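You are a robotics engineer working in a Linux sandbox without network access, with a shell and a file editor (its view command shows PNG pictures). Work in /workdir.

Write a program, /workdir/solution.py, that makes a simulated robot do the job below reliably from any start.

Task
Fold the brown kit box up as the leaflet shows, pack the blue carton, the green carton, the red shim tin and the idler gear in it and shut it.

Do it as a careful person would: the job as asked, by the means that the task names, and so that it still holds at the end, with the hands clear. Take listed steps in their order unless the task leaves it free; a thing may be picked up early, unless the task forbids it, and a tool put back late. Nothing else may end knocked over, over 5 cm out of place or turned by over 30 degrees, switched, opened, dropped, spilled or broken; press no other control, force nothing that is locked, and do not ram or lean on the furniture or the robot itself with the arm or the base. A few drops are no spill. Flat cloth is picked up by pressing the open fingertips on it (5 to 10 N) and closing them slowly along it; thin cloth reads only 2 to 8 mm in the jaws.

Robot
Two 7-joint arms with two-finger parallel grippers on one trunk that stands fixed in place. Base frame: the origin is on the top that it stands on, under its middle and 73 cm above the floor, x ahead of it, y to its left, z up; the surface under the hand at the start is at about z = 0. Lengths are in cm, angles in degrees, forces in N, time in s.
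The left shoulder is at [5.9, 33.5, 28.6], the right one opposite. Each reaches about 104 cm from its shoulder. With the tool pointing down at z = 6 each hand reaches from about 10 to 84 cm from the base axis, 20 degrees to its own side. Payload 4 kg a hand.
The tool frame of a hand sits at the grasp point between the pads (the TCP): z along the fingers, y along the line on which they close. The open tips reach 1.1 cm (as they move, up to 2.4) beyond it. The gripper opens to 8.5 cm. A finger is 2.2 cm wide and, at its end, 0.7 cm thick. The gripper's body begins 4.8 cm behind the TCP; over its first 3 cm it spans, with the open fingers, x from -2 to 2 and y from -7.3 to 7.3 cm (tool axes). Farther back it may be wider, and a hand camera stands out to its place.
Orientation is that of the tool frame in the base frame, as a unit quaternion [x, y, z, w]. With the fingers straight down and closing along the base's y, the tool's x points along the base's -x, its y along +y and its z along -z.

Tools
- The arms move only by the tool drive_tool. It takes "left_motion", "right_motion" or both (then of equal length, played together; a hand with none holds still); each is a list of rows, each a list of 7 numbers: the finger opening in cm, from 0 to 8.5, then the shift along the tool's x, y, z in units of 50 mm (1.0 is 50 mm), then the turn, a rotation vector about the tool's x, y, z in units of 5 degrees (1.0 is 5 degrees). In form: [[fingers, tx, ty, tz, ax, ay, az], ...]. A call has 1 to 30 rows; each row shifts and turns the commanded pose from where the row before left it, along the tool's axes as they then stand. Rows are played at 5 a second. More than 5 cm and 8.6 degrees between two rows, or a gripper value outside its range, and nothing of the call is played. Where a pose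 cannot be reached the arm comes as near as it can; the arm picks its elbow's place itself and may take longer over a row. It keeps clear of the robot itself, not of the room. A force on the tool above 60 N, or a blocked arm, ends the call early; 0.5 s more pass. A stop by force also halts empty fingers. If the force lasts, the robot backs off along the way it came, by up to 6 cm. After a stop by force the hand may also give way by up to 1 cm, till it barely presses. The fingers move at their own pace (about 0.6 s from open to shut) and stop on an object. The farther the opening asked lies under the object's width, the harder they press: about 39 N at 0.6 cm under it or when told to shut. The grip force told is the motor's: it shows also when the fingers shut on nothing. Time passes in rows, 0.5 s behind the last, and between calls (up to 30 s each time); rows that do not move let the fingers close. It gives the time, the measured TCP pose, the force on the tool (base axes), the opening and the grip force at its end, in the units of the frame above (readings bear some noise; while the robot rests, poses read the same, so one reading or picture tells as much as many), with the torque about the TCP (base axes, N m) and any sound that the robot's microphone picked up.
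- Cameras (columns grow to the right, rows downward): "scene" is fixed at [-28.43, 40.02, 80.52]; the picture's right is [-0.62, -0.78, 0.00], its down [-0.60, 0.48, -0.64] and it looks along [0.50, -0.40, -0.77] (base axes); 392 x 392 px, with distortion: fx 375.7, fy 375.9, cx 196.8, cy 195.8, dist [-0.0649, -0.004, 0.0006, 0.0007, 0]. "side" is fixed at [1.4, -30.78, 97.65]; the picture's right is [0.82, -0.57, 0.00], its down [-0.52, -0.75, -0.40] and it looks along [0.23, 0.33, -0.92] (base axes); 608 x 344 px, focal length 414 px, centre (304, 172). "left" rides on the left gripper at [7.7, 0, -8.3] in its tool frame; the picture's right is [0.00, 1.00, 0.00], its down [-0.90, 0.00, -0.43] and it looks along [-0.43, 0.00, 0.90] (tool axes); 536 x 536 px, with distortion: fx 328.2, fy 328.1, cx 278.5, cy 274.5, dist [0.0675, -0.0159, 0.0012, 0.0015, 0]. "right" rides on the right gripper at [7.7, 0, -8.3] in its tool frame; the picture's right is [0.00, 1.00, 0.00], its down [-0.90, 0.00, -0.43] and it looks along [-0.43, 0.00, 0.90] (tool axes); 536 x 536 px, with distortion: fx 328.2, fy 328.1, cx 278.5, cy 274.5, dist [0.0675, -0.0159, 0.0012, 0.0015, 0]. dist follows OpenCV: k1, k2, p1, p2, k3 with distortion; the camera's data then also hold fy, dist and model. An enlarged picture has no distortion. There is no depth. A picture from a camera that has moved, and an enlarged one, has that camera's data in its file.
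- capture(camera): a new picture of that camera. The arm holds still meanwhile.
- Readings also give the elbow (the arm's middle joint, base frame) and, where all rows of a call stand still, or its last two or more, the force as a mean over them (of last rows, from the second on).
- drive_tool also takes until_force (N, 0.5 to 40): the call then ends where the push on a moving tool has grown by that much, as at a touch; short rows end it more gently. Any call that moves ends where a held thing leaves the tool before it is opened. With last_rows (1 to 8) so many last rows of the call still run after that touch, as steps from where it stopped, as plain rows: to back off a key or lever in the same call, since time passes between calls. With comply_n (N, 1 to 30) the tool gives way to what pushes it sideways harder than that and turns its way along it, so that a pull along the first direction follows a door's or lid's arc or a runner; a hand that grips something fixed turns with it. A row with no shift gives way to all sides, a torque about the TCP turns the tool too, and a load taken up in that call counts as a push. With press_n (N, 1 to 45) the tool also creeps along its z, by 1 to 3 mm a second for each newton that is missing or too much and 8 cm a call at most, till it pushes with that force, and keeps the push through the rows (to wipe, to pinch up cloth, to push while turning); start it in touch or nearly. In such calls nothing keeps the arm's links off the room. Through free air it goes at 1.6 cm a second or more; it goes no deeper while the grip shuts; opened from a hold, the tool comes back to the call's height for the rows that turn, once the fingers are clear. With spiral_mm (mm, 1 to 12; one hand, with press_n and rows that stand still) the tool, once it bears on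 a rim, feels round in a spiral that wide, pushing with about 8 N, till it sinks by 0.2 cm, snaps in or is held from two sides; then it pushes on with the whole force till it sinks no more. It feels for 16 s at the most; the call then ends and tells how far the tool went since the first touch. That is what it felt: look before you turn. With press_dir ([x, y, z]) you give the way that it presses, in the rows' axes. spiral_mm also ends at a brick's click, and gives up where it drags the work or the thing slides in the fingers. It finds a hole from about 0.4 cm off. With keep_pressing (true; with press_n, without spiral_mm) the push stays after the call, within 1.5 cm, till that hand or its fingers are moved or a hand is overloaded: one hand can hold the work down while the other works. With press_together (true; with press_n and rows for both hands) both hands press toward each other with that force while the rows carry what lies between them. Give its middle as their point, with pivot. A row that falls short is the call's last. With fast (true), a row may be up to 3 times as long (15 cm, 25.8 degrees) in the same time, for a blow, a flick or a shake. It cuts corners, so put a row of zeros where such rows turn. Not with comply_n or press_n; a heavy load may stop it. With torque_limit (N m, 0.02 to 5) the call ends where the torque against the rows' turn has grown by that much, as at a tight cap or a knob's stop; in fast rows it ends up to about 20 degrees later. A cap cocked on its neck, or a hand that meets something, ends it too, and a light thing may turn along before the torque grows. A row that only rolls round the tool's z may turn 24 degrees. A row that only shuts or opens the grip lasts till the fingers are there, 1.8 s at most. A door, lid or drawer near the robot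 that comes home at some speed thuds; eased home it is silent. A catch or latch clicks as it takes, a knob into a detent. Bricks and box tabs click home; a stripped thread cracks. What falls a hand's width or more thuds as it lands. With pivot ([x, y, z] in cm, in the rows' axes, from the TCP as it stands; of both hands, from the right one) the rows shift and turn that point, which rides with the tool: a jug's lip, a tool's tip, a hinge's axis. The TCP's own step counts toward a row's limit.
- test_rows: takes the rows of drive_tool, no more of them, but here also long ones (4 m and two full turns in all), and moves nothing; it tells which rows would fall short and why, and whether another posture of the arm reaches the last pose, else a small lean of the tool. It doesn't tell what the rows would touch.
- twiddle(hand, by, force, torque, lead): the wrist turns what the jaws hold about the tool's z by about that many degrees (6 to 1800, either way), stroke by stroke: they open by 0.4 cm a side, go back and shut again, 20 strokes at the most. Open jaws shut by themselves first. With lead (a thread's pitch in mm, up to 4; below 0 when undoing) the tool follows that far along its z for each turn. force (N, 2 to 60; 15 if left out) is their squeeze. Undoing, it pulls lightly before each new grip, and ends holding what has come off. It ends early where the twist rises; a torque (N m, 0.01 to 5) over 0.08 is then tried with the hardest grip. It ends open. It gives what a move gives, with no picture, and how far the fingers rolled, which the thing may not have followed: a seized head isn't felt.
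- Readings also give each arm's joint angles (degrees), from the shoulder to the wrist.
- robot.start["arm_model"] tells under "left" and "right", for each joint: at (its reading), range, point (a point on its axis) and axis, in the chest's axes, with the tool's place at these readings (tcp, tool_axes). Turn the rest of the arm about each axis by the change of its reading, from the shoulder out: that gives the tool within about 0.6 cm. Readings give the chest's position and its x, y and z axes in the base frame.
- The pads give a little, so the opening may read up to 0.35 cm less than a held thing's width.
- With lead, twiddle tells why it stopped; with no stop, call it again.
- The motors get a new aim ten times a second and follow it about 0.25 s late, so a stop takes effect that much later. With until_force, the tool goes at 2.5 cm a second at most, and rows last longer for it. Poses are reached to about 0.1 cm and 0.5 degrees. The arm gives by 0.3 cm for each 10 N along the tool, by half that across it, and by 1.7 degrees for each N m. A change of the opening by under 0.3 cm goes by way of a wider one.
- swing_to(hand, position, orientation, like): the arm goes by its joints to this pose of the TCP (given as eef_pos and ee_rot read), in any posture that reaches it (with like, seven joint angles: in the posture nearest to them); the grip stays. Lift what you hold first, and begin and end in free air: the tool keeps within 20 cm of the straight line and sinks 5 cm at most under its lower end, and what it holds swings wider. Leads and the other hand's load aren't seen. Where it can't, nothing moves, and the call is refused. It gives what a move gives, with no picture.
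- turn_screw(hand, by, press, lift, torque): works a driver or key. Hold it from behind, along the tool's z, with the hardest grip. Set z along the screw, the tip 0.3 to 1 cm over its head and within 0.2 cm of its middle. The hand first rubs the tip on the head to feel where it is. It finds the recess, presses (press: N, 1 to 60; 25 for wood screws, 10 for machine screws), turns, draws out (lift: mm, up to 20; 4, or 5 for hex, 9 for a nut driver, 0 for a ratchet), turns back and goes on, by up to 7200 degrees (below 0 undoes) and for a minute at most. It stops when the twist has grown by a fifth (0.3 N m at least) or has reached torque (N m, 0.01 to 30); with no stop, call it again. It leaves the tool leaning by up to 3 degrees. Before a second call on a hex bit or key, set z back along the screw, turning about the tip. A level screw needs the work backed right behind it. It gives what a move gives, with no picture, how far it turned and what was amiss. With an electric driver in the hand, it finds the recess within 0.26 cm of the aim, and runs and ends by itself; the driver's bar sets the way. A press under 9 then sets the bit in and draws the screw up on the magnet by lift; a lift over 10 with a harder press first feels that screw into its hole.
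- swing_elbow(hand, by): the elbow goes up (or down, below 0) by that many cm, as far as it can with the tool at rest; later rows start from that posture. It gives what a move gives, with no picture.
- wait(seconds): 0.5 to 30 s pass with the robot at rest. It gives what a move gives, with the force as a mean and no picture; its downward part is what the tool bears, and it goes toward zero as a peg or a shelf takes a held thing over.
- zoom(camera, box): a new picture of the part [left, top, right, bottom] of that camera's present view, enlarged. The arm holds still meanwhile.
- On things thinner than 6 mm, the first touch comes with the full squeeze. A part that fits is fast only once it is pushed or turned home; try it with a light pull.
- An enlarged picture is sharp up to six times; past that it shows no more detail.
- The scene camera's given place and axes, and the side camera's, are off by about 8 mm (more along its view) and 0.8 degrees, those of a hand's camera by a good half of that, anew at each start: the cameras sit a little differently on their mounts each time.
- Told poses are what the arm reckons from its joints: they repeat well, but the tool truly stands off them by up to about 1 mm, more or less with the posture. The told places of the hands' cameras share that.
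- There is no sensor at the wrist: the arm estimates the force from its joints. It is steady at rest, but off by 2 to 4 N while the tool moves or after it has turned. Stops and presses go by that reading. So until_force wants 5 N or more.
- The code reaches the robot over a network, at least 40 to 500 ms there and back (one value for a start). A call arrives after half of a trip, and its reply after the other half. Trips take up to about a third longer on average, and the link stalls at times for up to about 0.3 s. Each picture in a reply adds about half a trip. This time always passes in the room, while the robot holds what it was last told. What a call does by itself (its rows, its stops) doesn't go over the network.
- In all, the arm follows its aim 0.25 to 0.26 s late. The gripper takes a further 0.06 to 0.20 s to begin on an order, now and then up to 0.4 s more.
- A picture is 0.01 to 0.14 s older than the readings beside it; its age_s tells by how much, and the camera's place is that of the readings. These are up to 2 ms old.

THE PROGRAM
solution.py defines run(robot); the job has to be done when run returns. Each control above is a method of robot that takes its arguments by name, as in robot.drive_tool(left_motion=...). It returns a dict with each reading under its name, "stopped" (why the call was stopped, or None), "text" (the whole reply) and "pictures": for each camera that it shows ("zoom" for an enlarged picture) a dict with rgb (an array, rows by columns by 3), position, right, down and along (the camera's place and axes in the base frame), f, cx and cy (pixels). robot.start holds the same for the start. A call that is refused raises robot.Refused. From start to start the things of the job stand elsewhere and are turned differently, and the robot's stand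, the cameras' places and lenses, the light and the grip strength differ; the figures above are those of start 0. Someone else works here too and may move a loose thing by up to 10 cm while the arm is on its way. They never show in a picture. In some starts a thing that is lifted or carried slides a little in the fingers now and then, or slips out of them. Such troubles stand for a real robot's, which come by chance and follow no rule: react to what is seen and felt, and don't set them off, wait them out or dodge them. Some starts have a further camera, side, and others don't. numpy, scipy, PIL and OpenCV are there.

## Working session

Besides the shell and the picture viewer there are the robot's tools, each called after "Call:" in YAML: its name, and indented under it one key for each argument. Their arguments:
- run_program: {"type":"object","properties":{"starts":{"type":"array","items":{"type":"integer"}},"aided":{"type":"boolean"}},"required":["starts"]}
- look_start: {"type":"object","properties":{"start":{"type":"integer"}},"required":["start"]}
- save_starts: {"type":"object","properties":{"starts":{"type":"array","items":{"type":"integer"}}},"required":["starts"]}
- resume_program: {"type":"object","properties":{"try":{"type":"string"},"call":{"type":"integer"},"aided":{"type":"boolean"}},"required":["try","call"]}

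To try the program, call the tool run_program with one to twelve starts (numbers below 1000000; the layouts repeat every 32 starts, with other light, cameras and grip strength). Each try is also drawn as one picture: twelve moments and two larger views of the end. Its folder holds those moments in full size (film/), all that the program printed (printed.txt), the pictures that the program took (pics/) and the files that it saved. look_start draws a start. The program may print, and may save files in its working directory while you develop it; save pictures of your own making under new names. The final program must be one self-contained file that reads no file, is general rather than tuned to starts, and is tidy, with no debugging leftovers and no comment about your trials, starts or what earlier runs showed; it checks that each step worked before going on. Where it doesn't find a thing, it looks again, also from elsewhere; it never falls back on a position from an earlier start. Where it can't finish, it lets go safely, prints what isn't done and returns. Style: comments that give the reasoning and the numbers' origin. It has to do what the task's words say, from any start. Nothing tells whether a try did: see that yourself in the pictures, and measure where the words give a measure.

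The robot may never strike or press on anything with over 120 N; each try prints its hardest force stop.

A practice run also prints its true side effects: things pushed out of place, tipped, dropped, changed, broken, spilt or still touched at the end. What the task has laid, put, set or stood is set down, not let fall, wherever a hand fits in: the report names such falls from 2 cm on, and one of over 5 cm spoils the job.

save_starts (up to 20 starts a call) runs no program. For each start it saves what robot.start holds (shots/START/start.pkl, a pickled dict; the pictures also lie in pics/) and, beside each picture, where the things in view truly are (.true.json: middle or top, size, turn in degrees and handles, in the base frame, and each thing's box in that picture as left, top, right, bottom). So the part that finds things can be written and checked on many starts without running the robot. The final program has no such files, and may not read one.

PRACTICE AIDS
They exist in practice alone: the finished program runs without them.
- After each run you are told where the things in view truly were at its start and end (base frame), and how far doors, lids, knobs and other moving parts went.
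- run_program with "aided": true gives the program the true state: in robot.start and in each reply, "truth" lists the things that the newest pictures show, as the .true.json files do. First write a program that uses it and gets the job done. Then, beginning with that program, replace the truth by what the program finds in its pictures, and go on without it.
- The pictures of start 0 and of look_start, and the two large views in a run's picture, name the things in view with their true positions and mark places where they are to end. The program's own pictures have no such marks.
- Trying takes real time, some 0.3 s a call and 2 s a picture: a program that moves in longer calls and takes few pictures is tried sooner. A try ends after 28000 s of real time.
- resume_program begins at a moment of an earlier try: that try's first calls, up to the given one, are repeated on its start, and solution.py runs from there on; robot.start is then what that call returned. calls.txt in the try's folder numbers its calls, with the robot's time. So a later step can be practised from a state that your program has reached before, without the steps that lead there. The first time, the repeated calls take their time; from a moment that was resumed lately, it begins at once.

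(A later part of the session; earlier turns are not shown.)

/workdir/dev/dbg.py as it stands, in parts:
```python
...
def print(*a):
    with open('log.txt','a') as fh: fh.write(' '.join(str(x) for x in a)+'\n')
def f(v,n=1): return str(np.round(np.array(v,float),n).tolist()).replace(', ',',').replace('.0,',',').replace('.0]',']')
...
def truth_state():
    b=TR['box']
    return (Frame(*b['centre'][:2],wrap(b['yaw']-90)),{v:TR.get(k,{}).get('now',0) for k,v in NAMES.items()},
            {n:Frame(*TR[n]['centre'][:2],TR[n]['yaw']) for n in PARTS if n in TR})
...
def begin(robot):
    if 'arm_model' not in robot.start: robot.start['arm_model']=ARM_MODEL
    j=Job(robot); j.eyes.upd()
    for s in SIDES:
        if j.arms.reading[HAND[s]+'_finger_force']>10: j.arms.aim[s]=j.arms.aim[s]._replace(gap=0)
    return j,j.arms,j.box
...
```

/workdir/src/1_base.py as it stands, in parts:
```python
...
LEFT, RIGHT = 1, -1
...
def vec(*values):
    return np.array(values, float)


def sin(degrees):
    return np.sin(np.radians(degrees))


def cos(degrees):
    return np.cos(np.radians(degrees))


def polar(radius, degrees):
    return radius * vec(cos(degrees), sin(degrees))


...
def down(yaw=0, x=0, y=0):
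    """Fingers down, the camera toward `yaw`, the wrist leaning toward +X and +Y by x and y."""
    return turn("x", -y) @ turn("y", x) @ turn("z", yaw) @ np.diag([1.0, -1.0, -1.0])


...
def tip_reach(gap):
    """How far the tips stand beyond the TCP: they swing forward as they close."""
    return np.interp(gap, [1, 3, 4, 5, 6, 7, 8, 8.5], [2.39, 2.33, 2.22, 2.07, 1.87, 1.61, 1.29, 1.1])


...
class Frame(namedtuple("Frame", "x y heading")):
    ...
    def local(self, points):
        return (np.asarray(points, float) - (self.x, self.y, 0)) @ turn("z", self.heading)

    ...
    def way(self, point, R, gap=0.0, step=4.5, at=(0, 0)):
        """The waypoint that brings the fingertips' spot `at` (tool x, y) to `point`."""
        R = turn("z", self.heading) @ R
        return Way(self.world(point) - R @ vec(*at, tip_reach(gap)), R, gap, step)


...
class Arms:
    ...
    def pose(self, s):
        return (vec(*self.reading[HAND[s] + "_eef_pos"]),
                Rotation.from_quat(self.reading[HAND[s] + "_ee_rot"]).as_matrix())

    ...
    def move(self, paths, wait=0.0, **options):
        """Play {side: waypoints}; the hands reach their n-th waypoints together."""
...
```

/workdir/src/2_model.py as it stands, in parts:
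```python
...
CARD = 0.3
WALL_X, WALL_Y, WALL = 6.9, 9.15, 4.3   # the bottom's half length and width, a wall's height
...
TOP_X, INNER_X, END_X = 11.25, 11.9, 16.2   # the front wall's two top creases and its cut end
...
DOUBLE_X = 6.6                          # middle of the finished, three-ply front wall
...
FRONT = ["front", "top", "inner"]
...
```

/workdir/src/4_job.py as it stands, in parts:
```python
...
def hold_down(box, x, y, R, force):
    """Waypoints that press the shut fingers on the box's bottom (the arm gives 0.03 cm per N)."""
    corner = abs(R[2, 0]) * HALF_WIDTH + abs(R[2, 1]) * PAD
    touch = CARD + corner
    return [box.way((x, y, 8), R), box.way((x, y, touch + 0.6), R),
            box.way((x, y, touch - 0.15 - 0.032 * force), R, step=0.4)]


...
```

Call:
run_program:
  starts: [32,57,43,49,60,36]
  aided: true

```text
start 32: the program ran to its end; ended at 403 s after 173 calls; force stops 1, the hardest at 60 N; side effects: none; picture: runs/053_start32/film.png
truly, at the start (base frame, cm): brown kit box middle [15.1, -2.5, 0.2], turned -106.0 degrees; blue carton middle [5.7, 23.5, 1.0], turned -67.0 degrees; brown kit box inside top [15.2, -2.5, 0.3], turned -106.0 degrees; green carton middle [17.5, 19.4, 0.9], turned 111.0 degrees; red shim tin middle [20.4, -21.4, 0.9], turned 103.0 degrees; idler gear middle [30.2, -24.5, 0.9], turned -14.0 degrees; leaflet middle [53.7, -2.6, 13.3], turned -88.0 degrees; brown kit box lid flap middle [39.8, -9.6, 0.2], turned to 0.0 degrees (shut 90.0, open 0.0); brown kit box right lid wing middle [29.4, -17.4, 0.2], turned to 0.0 degrees (shut 90.0, open 0.0); brown kit box lid middle [32.0, -7.4, 0.2], turned to -0.0 degrees (shut 90.0, open 0.0); brown kit box left lid wing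 middle [35.1, 2.4, 0.2], turned to 0.0 degrees (shut 90.0, open 0.0); brown kit box right back ear middle [20.6, -15.8, 0.2], turned to 0.0 degrees (shut 90.0, open 0.0); brown kit box left back ear middle [26.9, 5.9, 0.2], turned to 0.0 degrees (shut 90.0, open 0.0); brown kit box back wall middle [23.8, -5.0, 0.2], turned to -0.0 degrees (shut 90.0, open 0.0); brown kit box left side middle [18.2, 8.4, 0.2], turned to 0.0 degrees (shut 90.0, open 0.0)
truly, at the end (base frame, cm): brown kit box middle [23.8, 0.0, 0.2], turned 89.0 degrees; blue carton middle [5.7, 23.5, 1.0], turned -67.0 degrees; brown kit box inside top [23.6, 0.0, 0.3], turned 89.0 degrees; green carton middle [30.0, 27.9, 0.9], turned 90.0 degrees; red shim tin middle [30.0, -34.0, 0.9], turned 81.0 degrees; idler gear middle [30.2, -24.5, 0.9], turned -14.0 degrees; brown kit box left front ear middle [30.4, -6.7, 2.5], turned to 86.9 degrees (shut 90.0, open 0.0); brown kit box inner wall middle [33.0, -0.2, 5.4], turned to 36.0 degrees (shut 90.0, open 0.0); brown kit box right front ear middle [30.7, 6.4, 2.4], turned to 85.4 degrees (shut 90.0, open 0.0); brown kit box left side middle [23.7, -9.3, 2.3], turned to 86.8 degrees (shut 90.0, open 0.0); brown kit box right side middle [24.0, 9.2, 2.3], turned to 87.2 degrees (shut 90.0, open 0.0); brown kit box wall top middle [34.0, -0.2, 3.3], turned to 44.4 degrees (shut 90.0, open 0.0); brown kit box front wall middle [32.4, -0.2, 1.6], turned to 40.2 degrees (shut 90.0, open 0.0); brown kit box left back ear middle [15.1, -10.5, 2.2], turned to -34.5 degrees (shut 90.0, open 0.0); brown kit box right back ear middle [15.5, 10.8, 2.2], turned to -36.9 degrees (shut 90.0, open 0.0); leaflet middle [53.7, -2.6, 13.3], turned -88.0 degrees
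truly, parts that move: brown kit box lid flap turns from 90 (shut) to 0 (open) degrees: 0 at the start, 0 to 0.3 on the way, 0.2 at the end; brown kit box right lid wing turns from 90 (shut) to 0 (open) degrees: 0 at the start, -0.1 to 0.1 on the way, 0.1 at the end; brown kit box lid turns from 90 (shut) to 0 (open) degrees: -0 at the start, -0.1 to 0.1 on the way, -0 at the end; brown kit box left lid wing turns from 90 (shut) to 0 (open) degrees: 0 at the start, -0.1 to 0.2 on the way, 0 at the end; brown kit box right back ear turns from 90 (shut) to 0 (open) degrees: 0 at the start, -73.9 to 0.3 on the way, -36.9 at the end; brown kit box left back ear turns from 90 (shut) to 0 (open) degrees: 0 at the start, -70.3 to 1 on the way, -34.5 at the end; brown kit box back wall turns from 90 (shut) to 0 (open) degrees: -0 at the start, -0.1 to 0.5 on the way, 0 at the end; brown kit box left side turns from 90 (shut) to 0 (open) degrees: 0 at the start, -0.2 to 158.2 on the way, 86.8 at the end

start 57: the program ran to its end; ended at 296 s after 154 calls; force stops 0; side effects: kit box on the floor; picture: runs/053_start57/film.png
truly, at the start (base frame, cm): brown kit box middle [21.2, -4.7, 0.2], turned 82.0 degrees; blue carton middle [26.1, -29.7, 1.0], turned 64.0 degrees; brown kit box inside top [21.0, -4.7, 0.3], turned 82.0 degrees; green carton middle [-0.1, -23.8, 0.9], turned 98.0 degrees; red shim tin middle [18.1, 18.5, 0.9], turned 104.0 degrees; idler gear middle [7.8, 15.0, 0.9], turned -94.0 degrees; brown kit box right front ear middle [31.9, 5.2, 0.2], turned to -0.0 degrees (shut 90.0, open 0.0); brown kit box inner wall middle [35.1, -6.6, 0.2], turned to -0.0 degrees (shut 90.0, open 0.0); brown kit box left front ear middle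 [28.8, -17.2, 0.2], turned to -0.0 degrees (shut 90.0, open 0.0); brown kit box wall top middle [32.6, -6.3, 0.2], turned to -0.0 degrees (shut 90.0, open 0.0); brown kit box front wall middle [30.2, -6.0, 0.2], turned to -0.0 degrees (shut 90.0, open 0.0); brown kit box left side middle [19.6, -15.9, 0.2], turned to 0.0 degrees (shut 90.0, open 0.0); brown kit box right side middle [22.7, 6.5, 0.2], turned to 0.0 degrees (shut 90.0, open 0.0)
truly, at the end (base frame, cm): brown kit box middle [23.3, -2.1, -72.8], turned -17.0 degrees; blue carton middle [26.1, -29.7, 1.0], turned 64.0 degrees; green carton middle [-0.1, -23.8, 0.9], turned 98.0 degrees; red shim tin middle [18.1, 18.5, 0.9], turned 104.0 degrees; idler gear middle [29.9, 22.0, 0.9], turned -23.0 degrees
truly, parts that move: brown kit box right front ear turns from 90 (shut) to 0 (open) degrees: -0 at the start, -69.1 to 156.7 on the way, 89.6 at the end; brown kit box inner wall turns from 90 (shut) to 0 (open) degrees: -0 at the start, -0 to 108.9 on the way, 97 at the end; brown kit box left front ear turns from 90 (shut) to 0 (open) degrees: -0 at the start, -71.2 to 160.2 on the way, 89.6 at the end; brown kit box wall top turns from 90 (shut) to 0 (open) degrees: -0 at the start, -0 to 98.2 on the way, 81.9 at the end; brown kit box front wall turns from 90 (shut) to 0 (open) degrees: -0 at the start, -0 to 90.7 on the way, 89.4 at the end; brown kit box left side turns from 90 (shut) to 0 (open) degrees: 0 at the start, 0 to 158.5 on the way, 90.2 at the end; brown kit box right side turns from 90 (shut) to 0 (open) degrees: 0 at the start, 0 to 157.9 on the way, 90.3 at the end; brown kit box right back ear turns from 90 (shut) to 0 (open) degrees: 0 at the start, -69.1 to 162.6 on the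 way, 87.8 at the end

start 43: the program ran to its end; ended at 281 s after 109 calls; force stops 1, the hardest at 63 N; side effects: none; picture: runs/053_start43/film.png
truly, at the start (base frame, cm): brown kit box middle [25.6, 2.9, 0.2], turned 82.0 degrees; blue carton middle [30.6, -28.5, 1.0], turned -157.0 degrees; brown kit box inside top [25.4, 2.9, 0.3], turned 82.0 degrees; green carton middle [9.3, -15.0, 0.9], turned -42.0 degrees; red shim tin middle [27.8, 22.2, 0.9], turned -34.0 degrees; idler gear middle [0.2, 20.5, 0.9], turned -34.0 degrees; brown kit box right front ear middle [36.3, 12.8, 0.2], turned to -0.0 degrees (shut 90.0, open 0.0); brown kit box right side middle [27.1, 14.1, 0.2], turned to 0.0 degrees (shut 90.0, open 0.0); brown kit box inner wall middle [39.4, 0.9, 0.2], turned to -0.0 degrees (shut 90.0, open 0.0); brown kit box wall top middle [37.0, 1.3, 0.2], turned to -0.0 degrees (shut 90.0, open 0.0); brown kit box front wall middle [34.6, 1.6, 0.2], turned to -0.0 degrees (shut 90.0, open 0.0); brown kit box left front ear middle [33.2, -9.6, 0.2], turned to -0.0 degrees (shut 90.0, open 0.0); brown kit box right back ear middle [18.2, 15.3, 0.2], turned to 0.0 degrees (shut 90.0, open 0.0); brown kit box back wall middle [16.6, 4.1, 0.2], turned to -0.0 degrees (shut 90.0, open 0.0); brown kit box left side middle [24.0, -8.3, 0.2], turned to 0.0 degrees (shut 90.0, open 0.0); brown kit box right lid wing middle [9.3, 15.6, 0.2], turned to 0.0 degrees (shut 90.0, open 0.0)
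truly, at the end (base frame, cm): brown kit box middle [24.0, 0.5, 0.2], turned 87.0 degrees; blue carton middle [30.6, -28.5, 1.0], turned -157.0 degrees; brown kit box inside top [23.8, 0.5, 0.3], turned 87.0 degrees; green carton middle [22.0, -21.9, 0.9], turned -91.0 degrees; red shim tin middle [27.8, 22.2, 0.9], turned -34.0 degrees; idler gear middle [0.2, 20.5, 0.9], turned -34.0 degrees; brown kit box left front ear middle [30.3, -6.5, 2.5], turned to 86.6 degrees (shut 90.0, open 0.0); brown kit box right front ear middle [31.1, 6.6, 2.5], turned to 86.1 degrees (shut 90.0, open 0.0); brown kit box inner wall middle [33.0, -0.1, 5.0], turned to 49.8 degrees (shut 90.0, open 0.0); brown kit box right side middle [24.5, 9.7, 2.3], turned to 86.7 degrees (shut 90.0, open 0.0); brown kit box left side middle [23.4, -8.8, 2.3], turned to 86.7 degrees (shut 90.0, open 0.0); brown kit box wall top middle [34.4, -0.1, 3.0], turned to 45.5 degrees (shut 90.0, open 0.0); brown kit box front wall middle [32.6, 0.0, 1.4], turned to 36.2 degrees (shut 90.0, open 0.0); brown kit box right back ear middle [16.0, 11.6, 2.2], turned to -33.9 degrees (shut 90.0, open 0.0); brown kit box left back ear middle [14.8, -9.6, 2.2], turned to -34.2 degrees (shut 90.0, open 0.0); brown kit box back wall middle [14.9, 1.0, 0.2], turned to 0.0 degrees (shut 90.0, open 0.0)
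truly, parts that move: brown kit box right front ear turns from 90 (shut) to 0 (open) degrees: -0 at the start, -69.7 to 158.1 on the way, 86.1 at the end; brown kit box right side turns from 90 (shut) to 0 (open) degrees: 0 at the start, 0 to 158 on the way, 86.7 at the end; brown kit box inner wall turns from 90 (shut) to 0 (open) degrees: -0 at the start, -0 to 101 on the way, 49.8 at the end; brown kit box wall top turns from 90 (shut) to 0 (open) degrees: -0 at the start, -0 to 98.4 on the way, 45.5 at the end; brown kit box front wall turns from 90 (shut) to 0 (open) degrees: -0 at the start, -0 to 90.7 on the way, 36.2 at the end; brown kit box left front ear turns from 90 (shut) to 0 (open) degrees: -0 at the start, -70.1 to 158.9 on the way, 86.6 at the end; brown kit box right back ear turns from 90 (shut) to 0 (open) degrees: 0 at the start, -69.6 to 0.1 on the way, -33.9 at the end; brown kit box back wall turns from 90 (shut) to 0 (open) degrees: -0 at the start, -0 to 0.5 on the way, 0 at the end

start 49: the program ran to its end; ended at 556 s after 294 calls; force stops 0; side effects: none; picture: runs/053_start49/film.png
truly, at the start (base frame, cm): brown kit box middle [14.5, 6.6, 0.2], turned -93.0 degrees; blue carton middle [25.3, 24.0, 1.0], turned -40.0 degrees; brown kit box inside top [14.7, 6.6, 0.3], turned -93.0 degrees; green carton middle [16.6, 31.6, 0.9], turned 161.0 degrees; red shim tin middle [19.0, -23.0, 0.9], turned -34.0 degrees; idler gear middle [27.3, -15.6, 0.9], turned 107.0 degrees; leaflet middle [53.2, 5.7, 13.3], turned -87.0 degrees; brown kit box lid flap middle [40.2, 5.1, 0.2], turned to 0.0 degrees (shut 90.0, open 0.0); brown kit box right lid wing middle [31.8, -4.8, 0.2], turned to 0.0 degrees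 (shut 90.0, open 0.0); brown kit box lid middle [32.1, 5.5, 0.2], turned to -0.0 degrees (shut 90.0, open 0.0); brown kit box right back ear middle [22.9, -5.2, 0.2], turned to 0.0 degrees (shut 90.0, open 0.0); brown kit box left lid wing middle [33.0, 15.8, 0.2], turned to 0.0 degrees (shut 90.0, open 0.0); brown kit box back wall middle [23.6, 6.0, 0.2], turned to -0.0 degrees (shut 90.0, open 0.0); brown kit box left back ear middle [24.2, 17.3, 0.2], turned to 0.0 degrees (shut 90.0, open 0.0); brown kit box right side middle [13.9, -4.7, 0.2], turned to 0.0 degrees (shut 90.0, open 0.0); brown kit box left side middle [15.2, 17.9, 0.2], turned to 0.0 degrees (shut 90.0, open 0.0)
truly, at the end (base frame, cm): brown kit box middle [31.1, -1.4, 0.2], turned 110.0 degrees; blue carton middle [34.9, -4.3, 1.3], turned 19.0 degrees; brown kit box inside top [30.9, -1.5, 0.3], turned 110.0 degrees; green carton middle [29.3, -5.8, 1.2], turned -160.0 degrees; red shim tin middle [32.1, 3.1, 1.2], turned -33.0 degrees; idler gear middle [26.8, 1.1, 1.2], turned 107.0 degrees; brown kit box left lid wing middle [33.6, -9.6, 2.7], turned to 94.3 degrees (shut 90.0, open 0.0); brown kit box right front ear middle [35.0, 6.9, 2.3], turned to 89.5 degrees (shut 90.0, open 0.0); brown kit box left side middle [34.3, -10.0, 2.3], turned to 90.1 degrees (shut 90.0, open 0.0); brown kit box wall top middle [37.2, 0.9, 4.5], turned to 82.1 degrees (shut 90.0, open 0.0); leaflet middle [52.2, 3.5, 13.3], turned -81.0 degrees; brown kit box left front ear middle [39.5, -5.1, 2.3], turned to 89.5 degrees (shut 90.0, open 0.0); brown kit box front wall middle [37.6, 1.0, 2.3], turned to 89.4 degrees (shut 90.0, open 0.0); brown kit box inner wall middle [36.9, 0.8, 2.4], turned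 to 96.8 degrees (shut 90.0, open 0.0); brown kit box right lid wing middle [27.6, 6.4, 2.7], turned to 95.1 degrees (shut 90.0, open 0.0); brown kit box lid flap middle [36.5, 0.6, 2.5], turned to 85.4 degrees (shut 90.0, open 0.0)
truly, parts that move: brown kit box lid flap turns from 90 (shut) to 0 (open) degrees: 0 at the start, -2.1 to 91.5 on the way, 85.4 at the end; brown kit box right lid wing turns from 90 (shut) to 0 (open) degrees: 0 at the start, -0.1 to 172 on the way, 95.1 at the end; brown kit box lid turns from 90 (shut) to 0 (open) degrees: -0 at the start, -0.2 to 94.1 on the way, 94.1 at the end; brown kit box right back ear turns from 90 (shut) to 0 (open) degrees: 0 at the start, -70.7 to 163.6 on the way, 89.4 at the end; brown kit box left lid wing turns from 90 (shut) to 0 (open) degrees: 0 at the start, -0.2 to 172 on the way, 94.3 at the end; brown kit box back wall turns from 90 (shut) to 0 (open) degrees: -0 at the start, -0.4 to 90.6 on the way, 87.1 at the end; brown kit box left back ear turns from 90 (shut) to 0 (open) degrees: 0 at the start, -71.7 to 164 on the way, 89.4 at the end; brown kit box right side turns from 90 (shut) to 0 (open) degrees: 0 at the start, 0 to 158.4 on the way, 90.2 at the end

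start 60: the program ran to its end; ended at 298 s after 101 calls; force stops 0; side effects: none; picture: runs/053_start60/film.png
truly, at the start (base frame, cm): brown kit box middle [24.5, -0.6, 0.2], turned 56.0 degrees; blue carton middle [0.7, -17.4, 1.0], turned 55.0 degrees; brown kit box inside top [24.4, -0.5, 0.3], turned 56.0 degrees; green carton middle [13.1, -22.6, 0.9], turned -67.0 degrees; red shim tin middle [20.4, 21.4, 0.9], turned -125.0 degrees; idler gear middle [24.0, 30.1, 0.9], turned 26.0 degrees; brown kit box inner wall middle [36.2, -8.4, 0.2], turned to 0.0 degrees (shut 90.0, open 0.0); brown kit box wall top middle [34.1, -7.0, 0.2], turned to -0.0 degrees (shut 90.0, open 0.0); brown kit box front wall middle [32.1, -5.6, 0.2], turned to -0.0 degrees (shut 90.0, open 0.0); brown kit box right front ear middle [38.5, 3.7, 0.2], turned to -0.0 degrees (shut 90.0, open 0.0); brown kit box left front ear middle [26.0, -15.1, 0.2], turned to -0.0 degrees (shut 90.0, open 0.0); brown kit box right side middle [30.8, 8.8, 0.2], turned to 0.0 degrees (shut 90.0, open 0.0); brown kit box left side middle [18.2, -10.0, 0.2], turned to 0.0 degrees (shut 90.0, open 0.0); brown kit box right back ear middle [23.3, 13.8, 0.2], turned to 0.0 degrees (shut 90.0, open 0.0); brown kit box back wall middle [16.9, 4.4, 0.2], turned to -0.0 degrees (shut 90.0, open 0.0); brown kit box left back ear middle [10.7, -5.0, 0.2], turned to 0.0 degrees (shut 90.0, open 0.0)
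truly, at the end (base frame, cm): brown kit box middle [23.9, 0.2, 0.2], turned 86.0 degrees; blue carton middle [0.7, -17.4, 1.0], turned 55.0 degrees; brown kit box inside top [23.7, 0.2, 0.3], turned 86.0 degrees; green carton middle [13.1, -22.6, 0.9], turned -67.0 degrees; red shim tin middle [20.4, 21.4, 0.9], turned -125.0 degrees; idler gear middle [24.0, 30.1, 0.9], turned 26.0 degrees; brown kit box left front ear middle [30.2, -6.8, 2.5], turned to 87.1 degrees (shut 90.0, open 0.0); brown kit box inner wall middle [32.7, -0.4, 5.2], turned to 42.8 degrees (shut 90.0, open 0.0); brown kit box right front ear middle [31.0, 6.3, 2.5], turned to 86.7 degrees (shut 90.0, open 0.0); brown kit box left side middle [23.3, -9.1, 2.3], turned to 86.7 degrees (shut 90.0, open 0.0); brown kit box right side middle [24.5, 9.4, 2.3], turned to 86.5 degrees (shut 90.0, open 0.0); brown kit box wall top middle [34.1, -0.5, 3.3], turned to 49.3 degrees (shut 90.0, open 0.0); brown kit box front wall middle [32.5, -0.4, 1.5], turned to 39.9 degrees (shut 90.0, open 0.0); brown kit box right back ear middle [15.9, 11.3, 2.2], turned to -32.4 degrees (shut 90.0, open 0.0); brown kit box left back ear middle [14.7, -9.9, 2.2], turned to -34.2 degrees (shut 90.0, open 0.0); brown kit box back wall middle [14.8, 0.7, 0.2], turned to 0.0 degrees (shut 90.0, open 0.0)
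truly, parts that move: brown kit box inner wall turns from 90 (shut) to 0 (open) degrees: 0 at the start, 0 to 84.9 on the way, 42.8 at the end; brown kit box wall top turns from 90 (shut) to 0 (open) degrees: -0 at the start, -0 to 97.9 on the way, 49.3 at the end; brown kit box front wall turns from 90 (shut) to 0 (open) degrees: -0 at the start, -0 to 90.7 on the way, 39.9 at the end; brown kit box right front ear turns from 90 (shut) to 0 (open) degrees: -0 at the start, -68.2 to 159 on the way, 86.7 at the end; brown kit box left front ear turns from 90 (shut) to 0 (open) degrees: -0 at the start, -70 to 159.2 on the way, 87.1 at the end; brown kit box right side turns from 90 (shut) to 0 (open) degrees: 0 at the start, 0 to 157.6 on the way, 86.5 at the end; brown kit box left side turns from 90 (shut) to 0 (open) degrees: 0 at the start, 0 to 158.2 on the way, 86.7 at the end; brown kit box right back ear turns from 90 (shut) to 0 (open) degrees: 0 at the start, -68.1 to 0.1 on the way, -32.4 at the end

start 36: the program ran to its end; ended at 465 s after 226 calls; force stops 0; side effects: none; picture: runs/053_start36/film.png
truly, at the start (base frame, cm): brown kit box middle [17.2, 3.5, 0.2], turned 54.0 degrees; blue carton middle [8.2, -19.6, 1.0], turned 155.0 degrees; brown kit box inside top [17.0, 3.6, 0.3], turned 54.0 degrees; green carton middle [21.2, -26.9, 0.9], turned 117.0 degrees; red shim tin middle [16.2, 24.9, 0.9], turned -127.0 degrees; idler gear middle [32.0, 32.4, 0.9], turned -112.0 degrees; brown kit box inner wall middle [28.6, -4.7, 0.2], turned to 0.0 degrees (shut 90.0, open 0.0); brown kit box wall top middle [26.6, -3.2, 0.2], turned to -0.0 degrees (shut 90.0, open 0.0); brown kit box right front ear middle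 [31.3, 7.3, 0.2], turned to -0.0 degrees (shut 90.0, open 0.0); brown kit box front wall middle [24.6, -1.8, 0.2], turned to -0.0 degrees (shut 90.0, open 0.0); brown kit box right side middle [23.8, 12.7, 0.2], turned to 0.0 degrees (shut 90.0, open 0.0); brown kit box left front ear middle [18.2, -11.1, 0.2], turned to -0.0 degrees (shut 90.0, open 0.0); brown kit box right back ear middle [16.4, 17.9, 0.2], turned to 0.0 degrees (shut 90.0, open 0.0)
truly, at the end (base frame, cm): brown kit box middle [31.0, -1.3, 0.2], turned 111.0 degrees; blue carton middle [26.8, 1.2, 1.3], turned -159.0 degrees; brown kit box inside top [30.8, -1.4, 0.3], turned 111.0 degrees; green carton middle [34.6, -4.1, 1.2], turned 111.0 degrees; red shim tin middle [29.3, -5.8, 1.2], turned -87.0 degrees; idler gear middle [32.1, 3.1, 1.2], turned -91.0 degrees; brown kit box right front ear middle [34.8, 7.1, 2.3], turned to 89.5 degrees (shut 90.0, open 0.0); brown kit box left lid wing middle [33.6, -9.5, 2.8], turned to 95.5 degrees (shut 90.0, open 0.0); brown kit box wall top middle [37.2, 1.0, 4.5], turned to 77.9 degrees (shut 90.0, open 0.0); brown kit box left side middle [34.2, -9.9, 2.3], turned to 89.2 degrees (shut 90.0, open 0.0); brown kit box left front ear middle [39.4, -5.0, 2.3], turned to 89.5 degrees (shut 90.0, open 0.0); brown kit box front wall middle [37.5, 1.1, 2.3], turned to 89.5 degrees (shut 90.0, open 0.0); brown kit box inner wall middle [36.8, 0.9, 2.5], turned to 100.9 degrees (shut 90.0, open 0.0); brown kit box lid flap middle [36.4, 0.7, 2.6], turned to 86.1 degrees (shut 90.0, open 0.0); brown kit box right lid wing middle [27.5, 6.5, 2.8], turned to 95.6 degrees (shut 90.0, open 0.0); brown kit box right side middle [27.7, 7.3, 2.3], turned to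 89.2 degrees (shut 90.0, open 0.0)
truly, parts that move: brown kit box inner wall turns from 90 (shut) to 0 (open) degrees: 0 at the start, 0 to 109.3 on the way, 100.9 at the end; brown kit box wall top turns from 90 (shut) to 0 (open) degrees: -0 at the start, -0 to 86.3 on the way, 77.9 at the end; brown kit box right front ear turns from 90 (shut) to 0 (open) degrees: -0 at the start, -70.5 to 160.9 on the way, 89.5 at the end; brown kit box front wall turns from 90 (shut) to 0 (open) degrees: -0 at the start, -0.1 to 90.6 on the way, 89.5 at the end; brown kit box right side turns from 90 (shut) to 0 (open) degrees: 0 at the start, 0 to 158.3 on the way, 89.2 at the end; brown kit box left front ear turns from 90 (shut) to 0 (open) degrees: -0 at the start, -68.6 to 162.2 on the way, 89.5 at the end; brown kit box right back ear turns from 90 (shut) to 0 (open) degrees: 0 at the start, -70.4 to 163 on the way, 89.4 at the end; brown kit box right lid wing turns from 90 (shut) to 0 (open) degrees: 0 at the start, 0 to 172 on the way, 95.6 at the end
```

```bash
cd /workdir && ./lga 130
```

```text
00:59:21
== 053_start32
#22 t44 transfer [15.1,-2.5,164] 
#36 t65 transfer [r[30,-34]] [15.1,-2.5,164] 
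#41 t73 drag [13.8,1.4,164] 
#46 t82 drag [18.7,3.1,141] 
#51 t90 drag [15,3.3,142] 
#57 t100 drag [19.1,6.3,96] 
#62 t110 drag [23.5,5.1,54] 
#67 t118 drag [22.3,4.5,54] 
#72 t127 drag [24,3.2,28] 
#77 t136 drag [22.9,0.6,4] 
#82 t144 drag [22.5,0.1,1] 
   STOP 84 stopped in row 15 (left hand): the force on the tool passed its limit at 60 N (the readings are from after the stop); t
Trouble while trying to raise a side: stopped in row 15 (left hand): the force on the tool passed its limit at 60 N (the readings 
#89 t156 raise_side [22.5,-0.2,2] s+=28
#97 t176 raise_side [22.5,-0.3,2] s+=87 fe+=-37 be+=-37
#104 t194 raise_side [22.4,0,1] s-=87 fe-=-35 be-=-35
#111 t208 fold_ear [22.4,-0.1,1] fe+=85
#118 t222 fold_ear [22.4,0,1] fe-=87
#129 t263 roll_front [23.8,0.1,-1] front=51 top=56 inner=45
#139 t296 roll_front [23.8,0.1,-1] front=40 top=44 inner=38
#149 t331 roll_front [23.8,0.1,-1] 
#159 t365 roll_front [23.8,0,-1] 
#169 t400 roll_front [23.8,0,-1] inner=36
Stopped: could not fold and lock the front wall. Not done: folding the box, packing the parts, shutting the lid.
#173 t403 end [23.8,0,-1] 
wall 640
== 053_start36
#13 t30 drag [21.6,-1,-4] 
#18 t38 drag [22.5,-0.2,0] 
#25 t58 raise_side [22.4,-0.6,1] s+=87 fe+=-35 be+=-35
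#32 t77 raise_side [22.3,-0.3,0] s-=86 fe-=-33 be-=-33
#39 t92 fold_ear [22.3,-0.4,0] fe+=88
#46 t107 fold_ear [22.3,-0.4,0] fe-=89
#57 t150 roll_front [22.6,-0.3,-1] front=90 top=77 inner=102 s+=89 fe+=90 s-=89
   NOTE 61 heard: click, click
#64 t162 lock_front [22.5,-0.3,-1] top=82 inner=97
#72 t174 carry [34.4,-0.1,0] 
#79 t187 fold_ear [34.4,-0.1,0] be+=89
#86 t199 fold_ear [34.5,-0.1,0] be-=90
#95 t219 raise_lid [34.7,-0.1,0] top=80 inner=99 lid=28
#102 t239 fold_wing [34.9,-0.1,0] back=57 lid=31 w+=96
#114 t268 fold_wing [34.8,-0.1,1] w-=96
#128 t295 fold_flap [30.5,-1.5,20] lid=16 flap=42
#136 t306 carry [30.4,-0.1,0] top=78 inner=101 back=30
#150 t330 transfer [r[-3,-3.7]] [30.4,-0.1,0] 
#165 t356 transfer [b[-3,3.8]] [30.4,-0.1,0] 
Trouble while trying to pack the green carton: moved
#178 t377 transfer [g[19.6,-19.9]] [30.4,-0.1,0] 
   STOP 187 stopped in row 5 (right hand): the force on the tool changed by as much as was asked; the commanded pose now lies on t
#192 t401 transfer [g[2.5,-3.9]] [30.4,-0.1,0] 
#206 t425 transfer [i[2.6,3.7]] [30.4,-0.1,0] 
#214 t436 carry [b[-3.1,3.9]] [r[-3.1,-3.6]] [30.6,-1.6,20] 
#226 t464 shut_lid [31,-1.3,21] back=87 lid=93 flap=86
The box is folded, packed and shut.
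#226 t464 end [31,-1.3,21] 
wall 700
== 053_start43
#22 t44 transfer [25.6,2.9,-8] 
#27 t52 drag [22.9,0.4,-2] 
#34 t70 raise_side [22.9,0.1,0] s+=86 fe+=-34 be+=-34
#41 t88 raise_side [22.7,0.4,-2] s-=86 fe-=-34 be-=-34
#48 t102 fold_ear [22.7,0.4,-2] fe+=86
#55 t116 fold_ear [22.7,0.4,-2] fe-=87
#66 t158 roll_front [24,0.5,-3] front=51 top=56 inner=58
   STOP 69 stopped in row 11 (left hand): the force on the tool passed its limit at 63 N (the readings are from after the stop); t
Trouble while trying to fold and lock the front wall: stopped in row 11 (left hand): the force on the tool passed its limit at 63 
#75 t175 roll_front [24,0.5,-3] top=50
#85 t208 roll_front [24,0.5,-3] front=39 top=45 inner=49
#95 t243 roll_front [24,0.5,-3] 
#105 t277 roll_front [24,0.5,-3] front=36
Stopped: could not fold and lock the front wall. Not done: folding the box, packing the parts, shutting the lid.
#109 t281 end [24,0.5,-3] 
wall 407
== 053_start49
#23 t43 transfer [14.5,6.6,177] 
#37 t65 transfer [r[29.9,-28.1]] [14.5,6.6,177] 
#51 t87 transfer [i[26.1,-37.1]] [14.5,6.6,177] 
#56 t95 drag [13.5,0.8,177] 
#61 t104 drag [16.9,3.1,152] 
#66 t112 drag [14.3,2.6,153] 
#71 t122 drag [15,5.8,120] 
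#76 t130 drag [16.1,4.8,120] 
#81 t139 drag [19.6,6.5,82] 
#86 t149 drag [21.6,5.3,51] 
#91 t157 drag [22.4,4.3,51] 
#96 t166 drag [23.7,3.2,28] 
#101 t175 drag [22.8,0.8,3] 
#106 t183 drag [22.6,0.2,1] 
#113 t202 raise_side [22.4,-0.1,2] s+=87 fe+=-35 be+=-35
#120 t220 raise_side [22.3,0.2,1] s-=87 fe-=-35 be-=-35
#127 t234 fold_ear [22.3,0.2,1] fe+=88
#134 t248 fold_ear [22.3,0.2,1] fe-=88
   NOTE 141 heard: click, click
#145 t290 roll_front [22.6,0.2,-1] front=89 top=80 inner=99 s+=90 fe+=90 s-=90 fe-=90
#153 t301 carry [34.8,0,0] 
#160 t312 fold_ear [34.8,0,0] be+=89
#167 t324 fold_ear [34.8,0,0] be-=90
#176 t342 raise_lid [33.4,-0.1,0] lid=10
#183 t362 fold_wing [33.6,-0.1,0] back=76 lid=12 w+=96
#195 t388 fold_wing [33.8,-0.1,0] w-=96
#209 t414 fold_flap [30.6,-1.5,20] lid=3 flap=44
#218 t427 carry [30.8,0.1,0] back=38
#232 t451 transfer [g[-3.2,-3.6]] [30.8,0.1,0] 
#246 t474 transfer [i[-3.1,3.8]] [30.8,0.1,0] 
#260 t496 transfer [b[2.5,-3.8]] [30.8,0.1,0] 
#274 t518 transfer [r[2.5,3.8]] [30.8,0.1,0] 
#282 t528 carry [g[-3.2,-3.5]] [i[-3.1,3.9]] [30.6,-1.6,20] top=82 inner=97
#294 t556 shut_lid [31.1,-1.4,20] back=87 lid=94 flap=85
The box is folded, packed and shut.
#294 t556 end [31.1,-1.4,20] 
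wall 873
== 053_start57
#22 t41 transfer [21.2,-4.7,-8] 
#27 t49 drag [22.3,-0.7,-2] 
#34 t67 raise_side [22.2,-1.1,-1] s+=86 fe+=-34 be+=-34
#41 t85 raise_side [22.2,-0.8,-2] s-=87 fe-=-35 be-=-35
#48 t99 fold_ear [22.2,-0.8,-2] fe+=85
#55 t113 fold_ear [22.1,-0.7,-2] fe-=87
   NOTE 62 heard: click, click
#66 t154 roll_front [22.4,-0.8,-3] front=89 top=81 inner=98 s+=90 fe+=90 s-=90 fe-=90
#74 t164 carry [34.9,0,0] 
#81 t175 fold_ear [35,0.1,0] be+=88
#88 t187 fold_ear [35,0,0] be-=88
#97 t204 raise_lid [35.8,0,0] lid=46
#104 t223 fold_wing [36.1,-0.1,0] back=40 w+=96
#116 t249 fold_wing [36.2,0.1,0] w-=96
Trouble while trying to fold the lid's wings and flap: the front wall is not rolled over the ears
   NOTE 122 heard: thud
#126 t262 fold_flap [23.3,-2.1,-107] back=13 lid=27 be-=79
#128 t267 raise_lid [23.3,-2.1,-107] 
Trouble while trying to fold the lid's wings and flap: the front wall is not rolled over the ears
#134 t272  [23.3,-2.1,-107] 
#136 t277 raise_lid [23.3,-2.1,-107] 
Trouble while trying to fold the lid's wings and flap: the front wall is not rolled over the ears
#142 t282  [23.3,-2.1,-107] 
#144 t287 raise_lid [23.3,-2.1,-107] 
Trouble while trying to fold the lid's wings and flap: the front wall is not rolled over the ears
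#150 t293  [23.3,-2.1,-107] 
Stopped: could not fold the lid's wings and flap. Not done: folding the box, packing the parts, shutting the lid.
#154 t296 end [23.3,-2.1,-107] 
wall 477
== 053_start60
#13 t30 drag [23.3,-0.1,-5] 
#18 t39 drag [22.7,0,-1] 
#25 t58 raise_side [22.6,-0.3,0] s+=86 fe+=-33 be+=-33
#32 t77 raise_side [22.5,0.1,-1] s-=87 fe-=-34 be-=-34
#39 t92 fold_ear [22.5,0.1,-1] fe+=87
#46 t108 fold_ear [22.5,0.1,-1] fe-=87
#57 t151 roll_front [23.8,0.2,-3] front=51 top=56 inner=48
#67 t185 roll_front [23.8,0.2,-3] front=40 top=47 inner=42
#77 t222 roll_front [23.9,0.1,-3] 
#87 t258 roll_front [23.9,0.2,-3] top=50 inner=44
#97 t293 roll_front [23.9,0.2,-4] 
Stopped: could not fold and lock the front wall. Not done: folding the box, packing the parts, shutting the lid.
#101 t298 end [23.9,0.2,-4] 
wall 433
```

```bash
cd /workdir && cat > dev/x.py <<'E'
def experiment(robot):
    j,arms,box=begin(robot); Y=3
    def go(tag,path,**k):
        arms.move({LEFT:path},**k); r=arms.reading; b,a,_=truth_state(); p,R=arms.pose(LEFT); g=arms.gap(LEFT)
        print(G['call'],tag,f(b.local(p+R@vec(0,-g/2,tip_reach(g)))[[0,2]],2),g,r['left_finger_force'],f(r['left_ft_force'],0),f(b.x,2),f([a[k] for k in FRONT],0),r.get('heard',''))
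    def on_inner_wall(wall, hook, r):
        top = (WALL_X, CARD / 2) + polar(TOP_X - WALL_X, wall)
        top += polar(INNER_X - TOP_X, wall + min(hook - 12, 90))
        return top + polar(r, wall + hook) + polar(CARD / 2, wall + hook - 90)
    face = WALL_X + CARD / 2
    def outside(x, z, gap=8, step=1): return box.way((x, Y, z), down(90, x=40), gap, step, at=(0, gap / 2))
    def astride(x, z, lean=0,step=.5):
        gap = (face - 0.1 - x) / cos(lean)+3.5*max(sin(-lean),0)
        return box.way((x, Y, z), down(90, x=lean), gap, step, at=(0, -gap / 2))
    arms.move({LEFT: [outside(14, 10, step=4.5), outside(13, 5, step=4.5), outside(11, 2.3, step=2)],
               RIGHT: hold_down(box, -5.2, -2, down(-90, x=-14, y=-10), 25)})
    go('in',[outside(9, 2.5), outside(8, 3.2)] + [outside(face - 0.2, 3.4, gap) for gap in (8, 5, 5)])
    go('roll',[astride(*on_inner_wall(90, hook, r), lean) for hook, r, lean in((70, 3.2, 35), (90, 3.2, 19), (110, 3.3, 0), (135, 3.5, -3))])
    go('low',[astride(3.9,1.4,-6),astride(4,0.75,-6),astride(4.4,0.7,-6)])
    sq=lambda l,z=.8:box.way((DOUBLE_X-.2+l*.03, Y, z), down(90, x=l), 0, 0.5)
    for l in(-6,-6,-4,-2,0,2,0,-4,-8,0): go(l,[sq(l)],wait=.6)
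    go('open',[sq(0)._replace(gap=3)],wait=.6)
E
./mk truth dev/x.py
```

```text
(no output)
```

Call:
resume_program:
  try: "053_start60"
  call: 57
  aided: true

```text
start 60: the program ran to its end; ended at 181 s after 15 calls; force stops 0; side effects: kit box is still touched; picture: runs/054_start60/film.png
truly, at the start (base frame, cm): brown kit box middle [24.5, -0.6, 0.2], turned 56.0 degrees; blue carton middle [0.7, -17.4, 1.0], turned 55.0 degrees; brown kit box inside top [24.4, -0.5, 0.3], turned 56.0 degrees; green carton middle [13.1, -22.6, 0.9], turned -67.0 degrees; red shim tin middle [20.4, 21.4, 0.9], turned -125.0 degrees; idler gear middle [24.0, 30.1, 0.9], turned 26.0 degrees; brown kit box inner wall middle [36.2, -8.4, 0.2], turned to 0.0 degrees (shut 90.0, open 0.0); brown kit box wall top middle [34.1, -7.0, 0.2], turned to -0.0 degrees (shut 90.0, open 0.0); brown kit box front wall middle [32.1, -5.6, 0.2], turned to -0.0 degrees (shut 90.0, open 0.0); brown kit box right front ear middle [38.5, 3.7, 0.2], turned to -0.0 degrees (shut 90.0, open 0.0); brown kit box left front ear middle [26.0, -15.1, 0.2], turned to -0.0 degrees (shut 90.0, open 0.0); brown kit box right side middle [30.8, 8.8, 0.2], turned to 0.0 degrees (shut 90.0, open 0.0); brown kit box left side middle [18.2, -10.0, 0.2], turned to 0.0 degrees (shut 90.0, open 0.0); brown kit box right back ear middle [23.3, 13.8, 0.2], turned to 0.0 degrees (shut 90.0, open 0.0); brown kit box back wall middle [16.9, 4.4, 0.2], turned to -0.0 degrees (shut 90.0, open 0.0); brown kit box left back ear middle [10.7, -5.0, 0.2], turned to 0.0 degrees (shut 90.0, open 0.0)
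truly, at the end (base frame, cm): brown kit box middle [23.7, 0.3, 0.1], turned 88.0 degrees; blue carton middle [0.7, -17.4, 1.0], turned 55.0 degrees; brown kit box inside top [23.5, 0.3, 0.3], turned 88.0 degrees; green carton middle [13.1, -22.6, 0.9], turned -67.0 degrees; red shim tin middle [20.4, 21.4, 0.9], turned -125.0 degrees; idler gear middle [24.0, 30.1, 0.9], turned 26.0 degrees; brown kit box inner wall middle [29.9, 0.0, 2.5], turned to 99.5 degrees (shut 90.0, open 0.0); brown kit box front wall middle [30.6, 0.0, 2.3], turned to 89.4 degrees (shut 90.0, open 0.0); brown kit box wall top middle [30.3, 0.0, 4.5], turned to 79.3 degrees (shut 90.0, open 0.0); brown kit box right front ear middle [30.6, 6.5, 2.4], turned to 89.5 degrees (shut 90.0, open 0.0); brown kit box back wall middle [14.6, 0.7, 0.2], turned to 0.6 degrees (shut 90.0, open 0.0); brown kit box left back ear middle [14.7, -9.9, 2.2], turned to -34.3 degrees (shut 90.0, open 0.0); brown kit box left side middle [23.3, -8.9, 2.3], turned to 88.6 degrees (shut 90.0, open 0.0); brown kit box right side middle [24.1, 9.5, 2.3], turned to 88.6 degrees (shut 90.0, open 0.0); brown kit box left front ear middle [30.0, -6.5, 2.4], turned to 89.5 degrees (shut 90.0, open 0.0); brown kit box lid middle [6.1, 1.1, 0.2], turned to -0.2 degrees (shut 90.0, open 0.0)
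truly, parts that move: brown kit box inner wall turns from 90 (shut) to 0 (open) degrees: 0 at the start, 0 to 110.4 on the way, 99.5 at the end; brown kit box wall top turns from 90 (shut) to 0 (open) degrees: -0 at the start, -0 to 97.9 on the way, 79.3 at the end; brown kit box front wall turns from 90 (shut) to 0 (open) degrees: -0 at the start, -0 to 90.7 on the way, 89.4 at the end; brown kit box right front ear turns from 90 (shut) to 0 (open) degrees: -0 at the start, -68.2 to 159 on the way, 89.5 at the end; brown kit box left front ear turns from 90 (shut) to 0 (open) degrees: -0 at the start, -70 to 159.2 on the way, 89.5 at the end; brown kit box right side turns from 90 (shut) to 0 (open) degrees: 0 at the start, 0 to 157.6 on the way, 88.6 at the end; brown kit box left side turns from 90 (shut) to 0 (open) degrees: 0 at the start, 0 to 158.2 on the way, 88.6 at the end; brown kit box right back ear turns from 90 (shut) to 0 (open) degrees: 0 at the start, -68.1 to 0.1 on the way, -32.6 at the end
```

```bash
cd /workdir && ./lga 130
```

```text
01:06:45
== 054_start60
2 in [3.03,6.63] 5.09 0.9 [2,4,0] 23.8 [90,56,48] 
3 roll [3.6,2.17] 3.55 1.5 [2,1,-1] 23.8 [89,74,61] 
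4 low [4.29,0.63] 3.0 2.1 [2,3,-0] 23.8 [91,76,80] 
5 -6 [5.83,0.8] 1.39 13.7 [8,3,3] 23.8 [91,69,108] 
6 -6 [6.12,0.86] 1.2 19.3 [6,5,2] 23.7 [91,70,110] 
7 -4 [6.15,0.86] 1.03 17.1 [4,2,1] 23.7 [91,70,110] 
8 -2 [6.15,0.85] 0.96 15.9 [4,2,0] 23.7 [91,71,109] 
9 0 [6.18,0.83] 0.91 15.3 [2,4,1] 23.7 [90,71,109] 
10 2 [6.12,0.83] 1.01 15.5 [1,4,2] 23.7 [90,72,109] 
11 0 [6.16,0.81] 0.96 15.0 [2,3,0] 23.7 [90,73,107] 
12 -4 [6.16,0.82] 1.03 16.9 [5,3,1] 23.7 [91,77,104] 
13 -8 [6.11,0.87] 1.27 20.5 [9,4,2] 23.7 [91,79,101] 
   NOTE 14 heard: click, click
14 0 [6.15,0.79] 0.96 22.4 [2,5,2] 23.7 [90,79,101] click, click
15 open [5.11,0.87] 3.05 0.0 [-0,2,-4] 23.7 [89,79,100] 
#15 t181 end [23.7,0.3,-2] front=89 top=79 inner=100 s+=89 fe+=90 be+=-33 s-=89 fe-=90 be-=-34
wall 270
```

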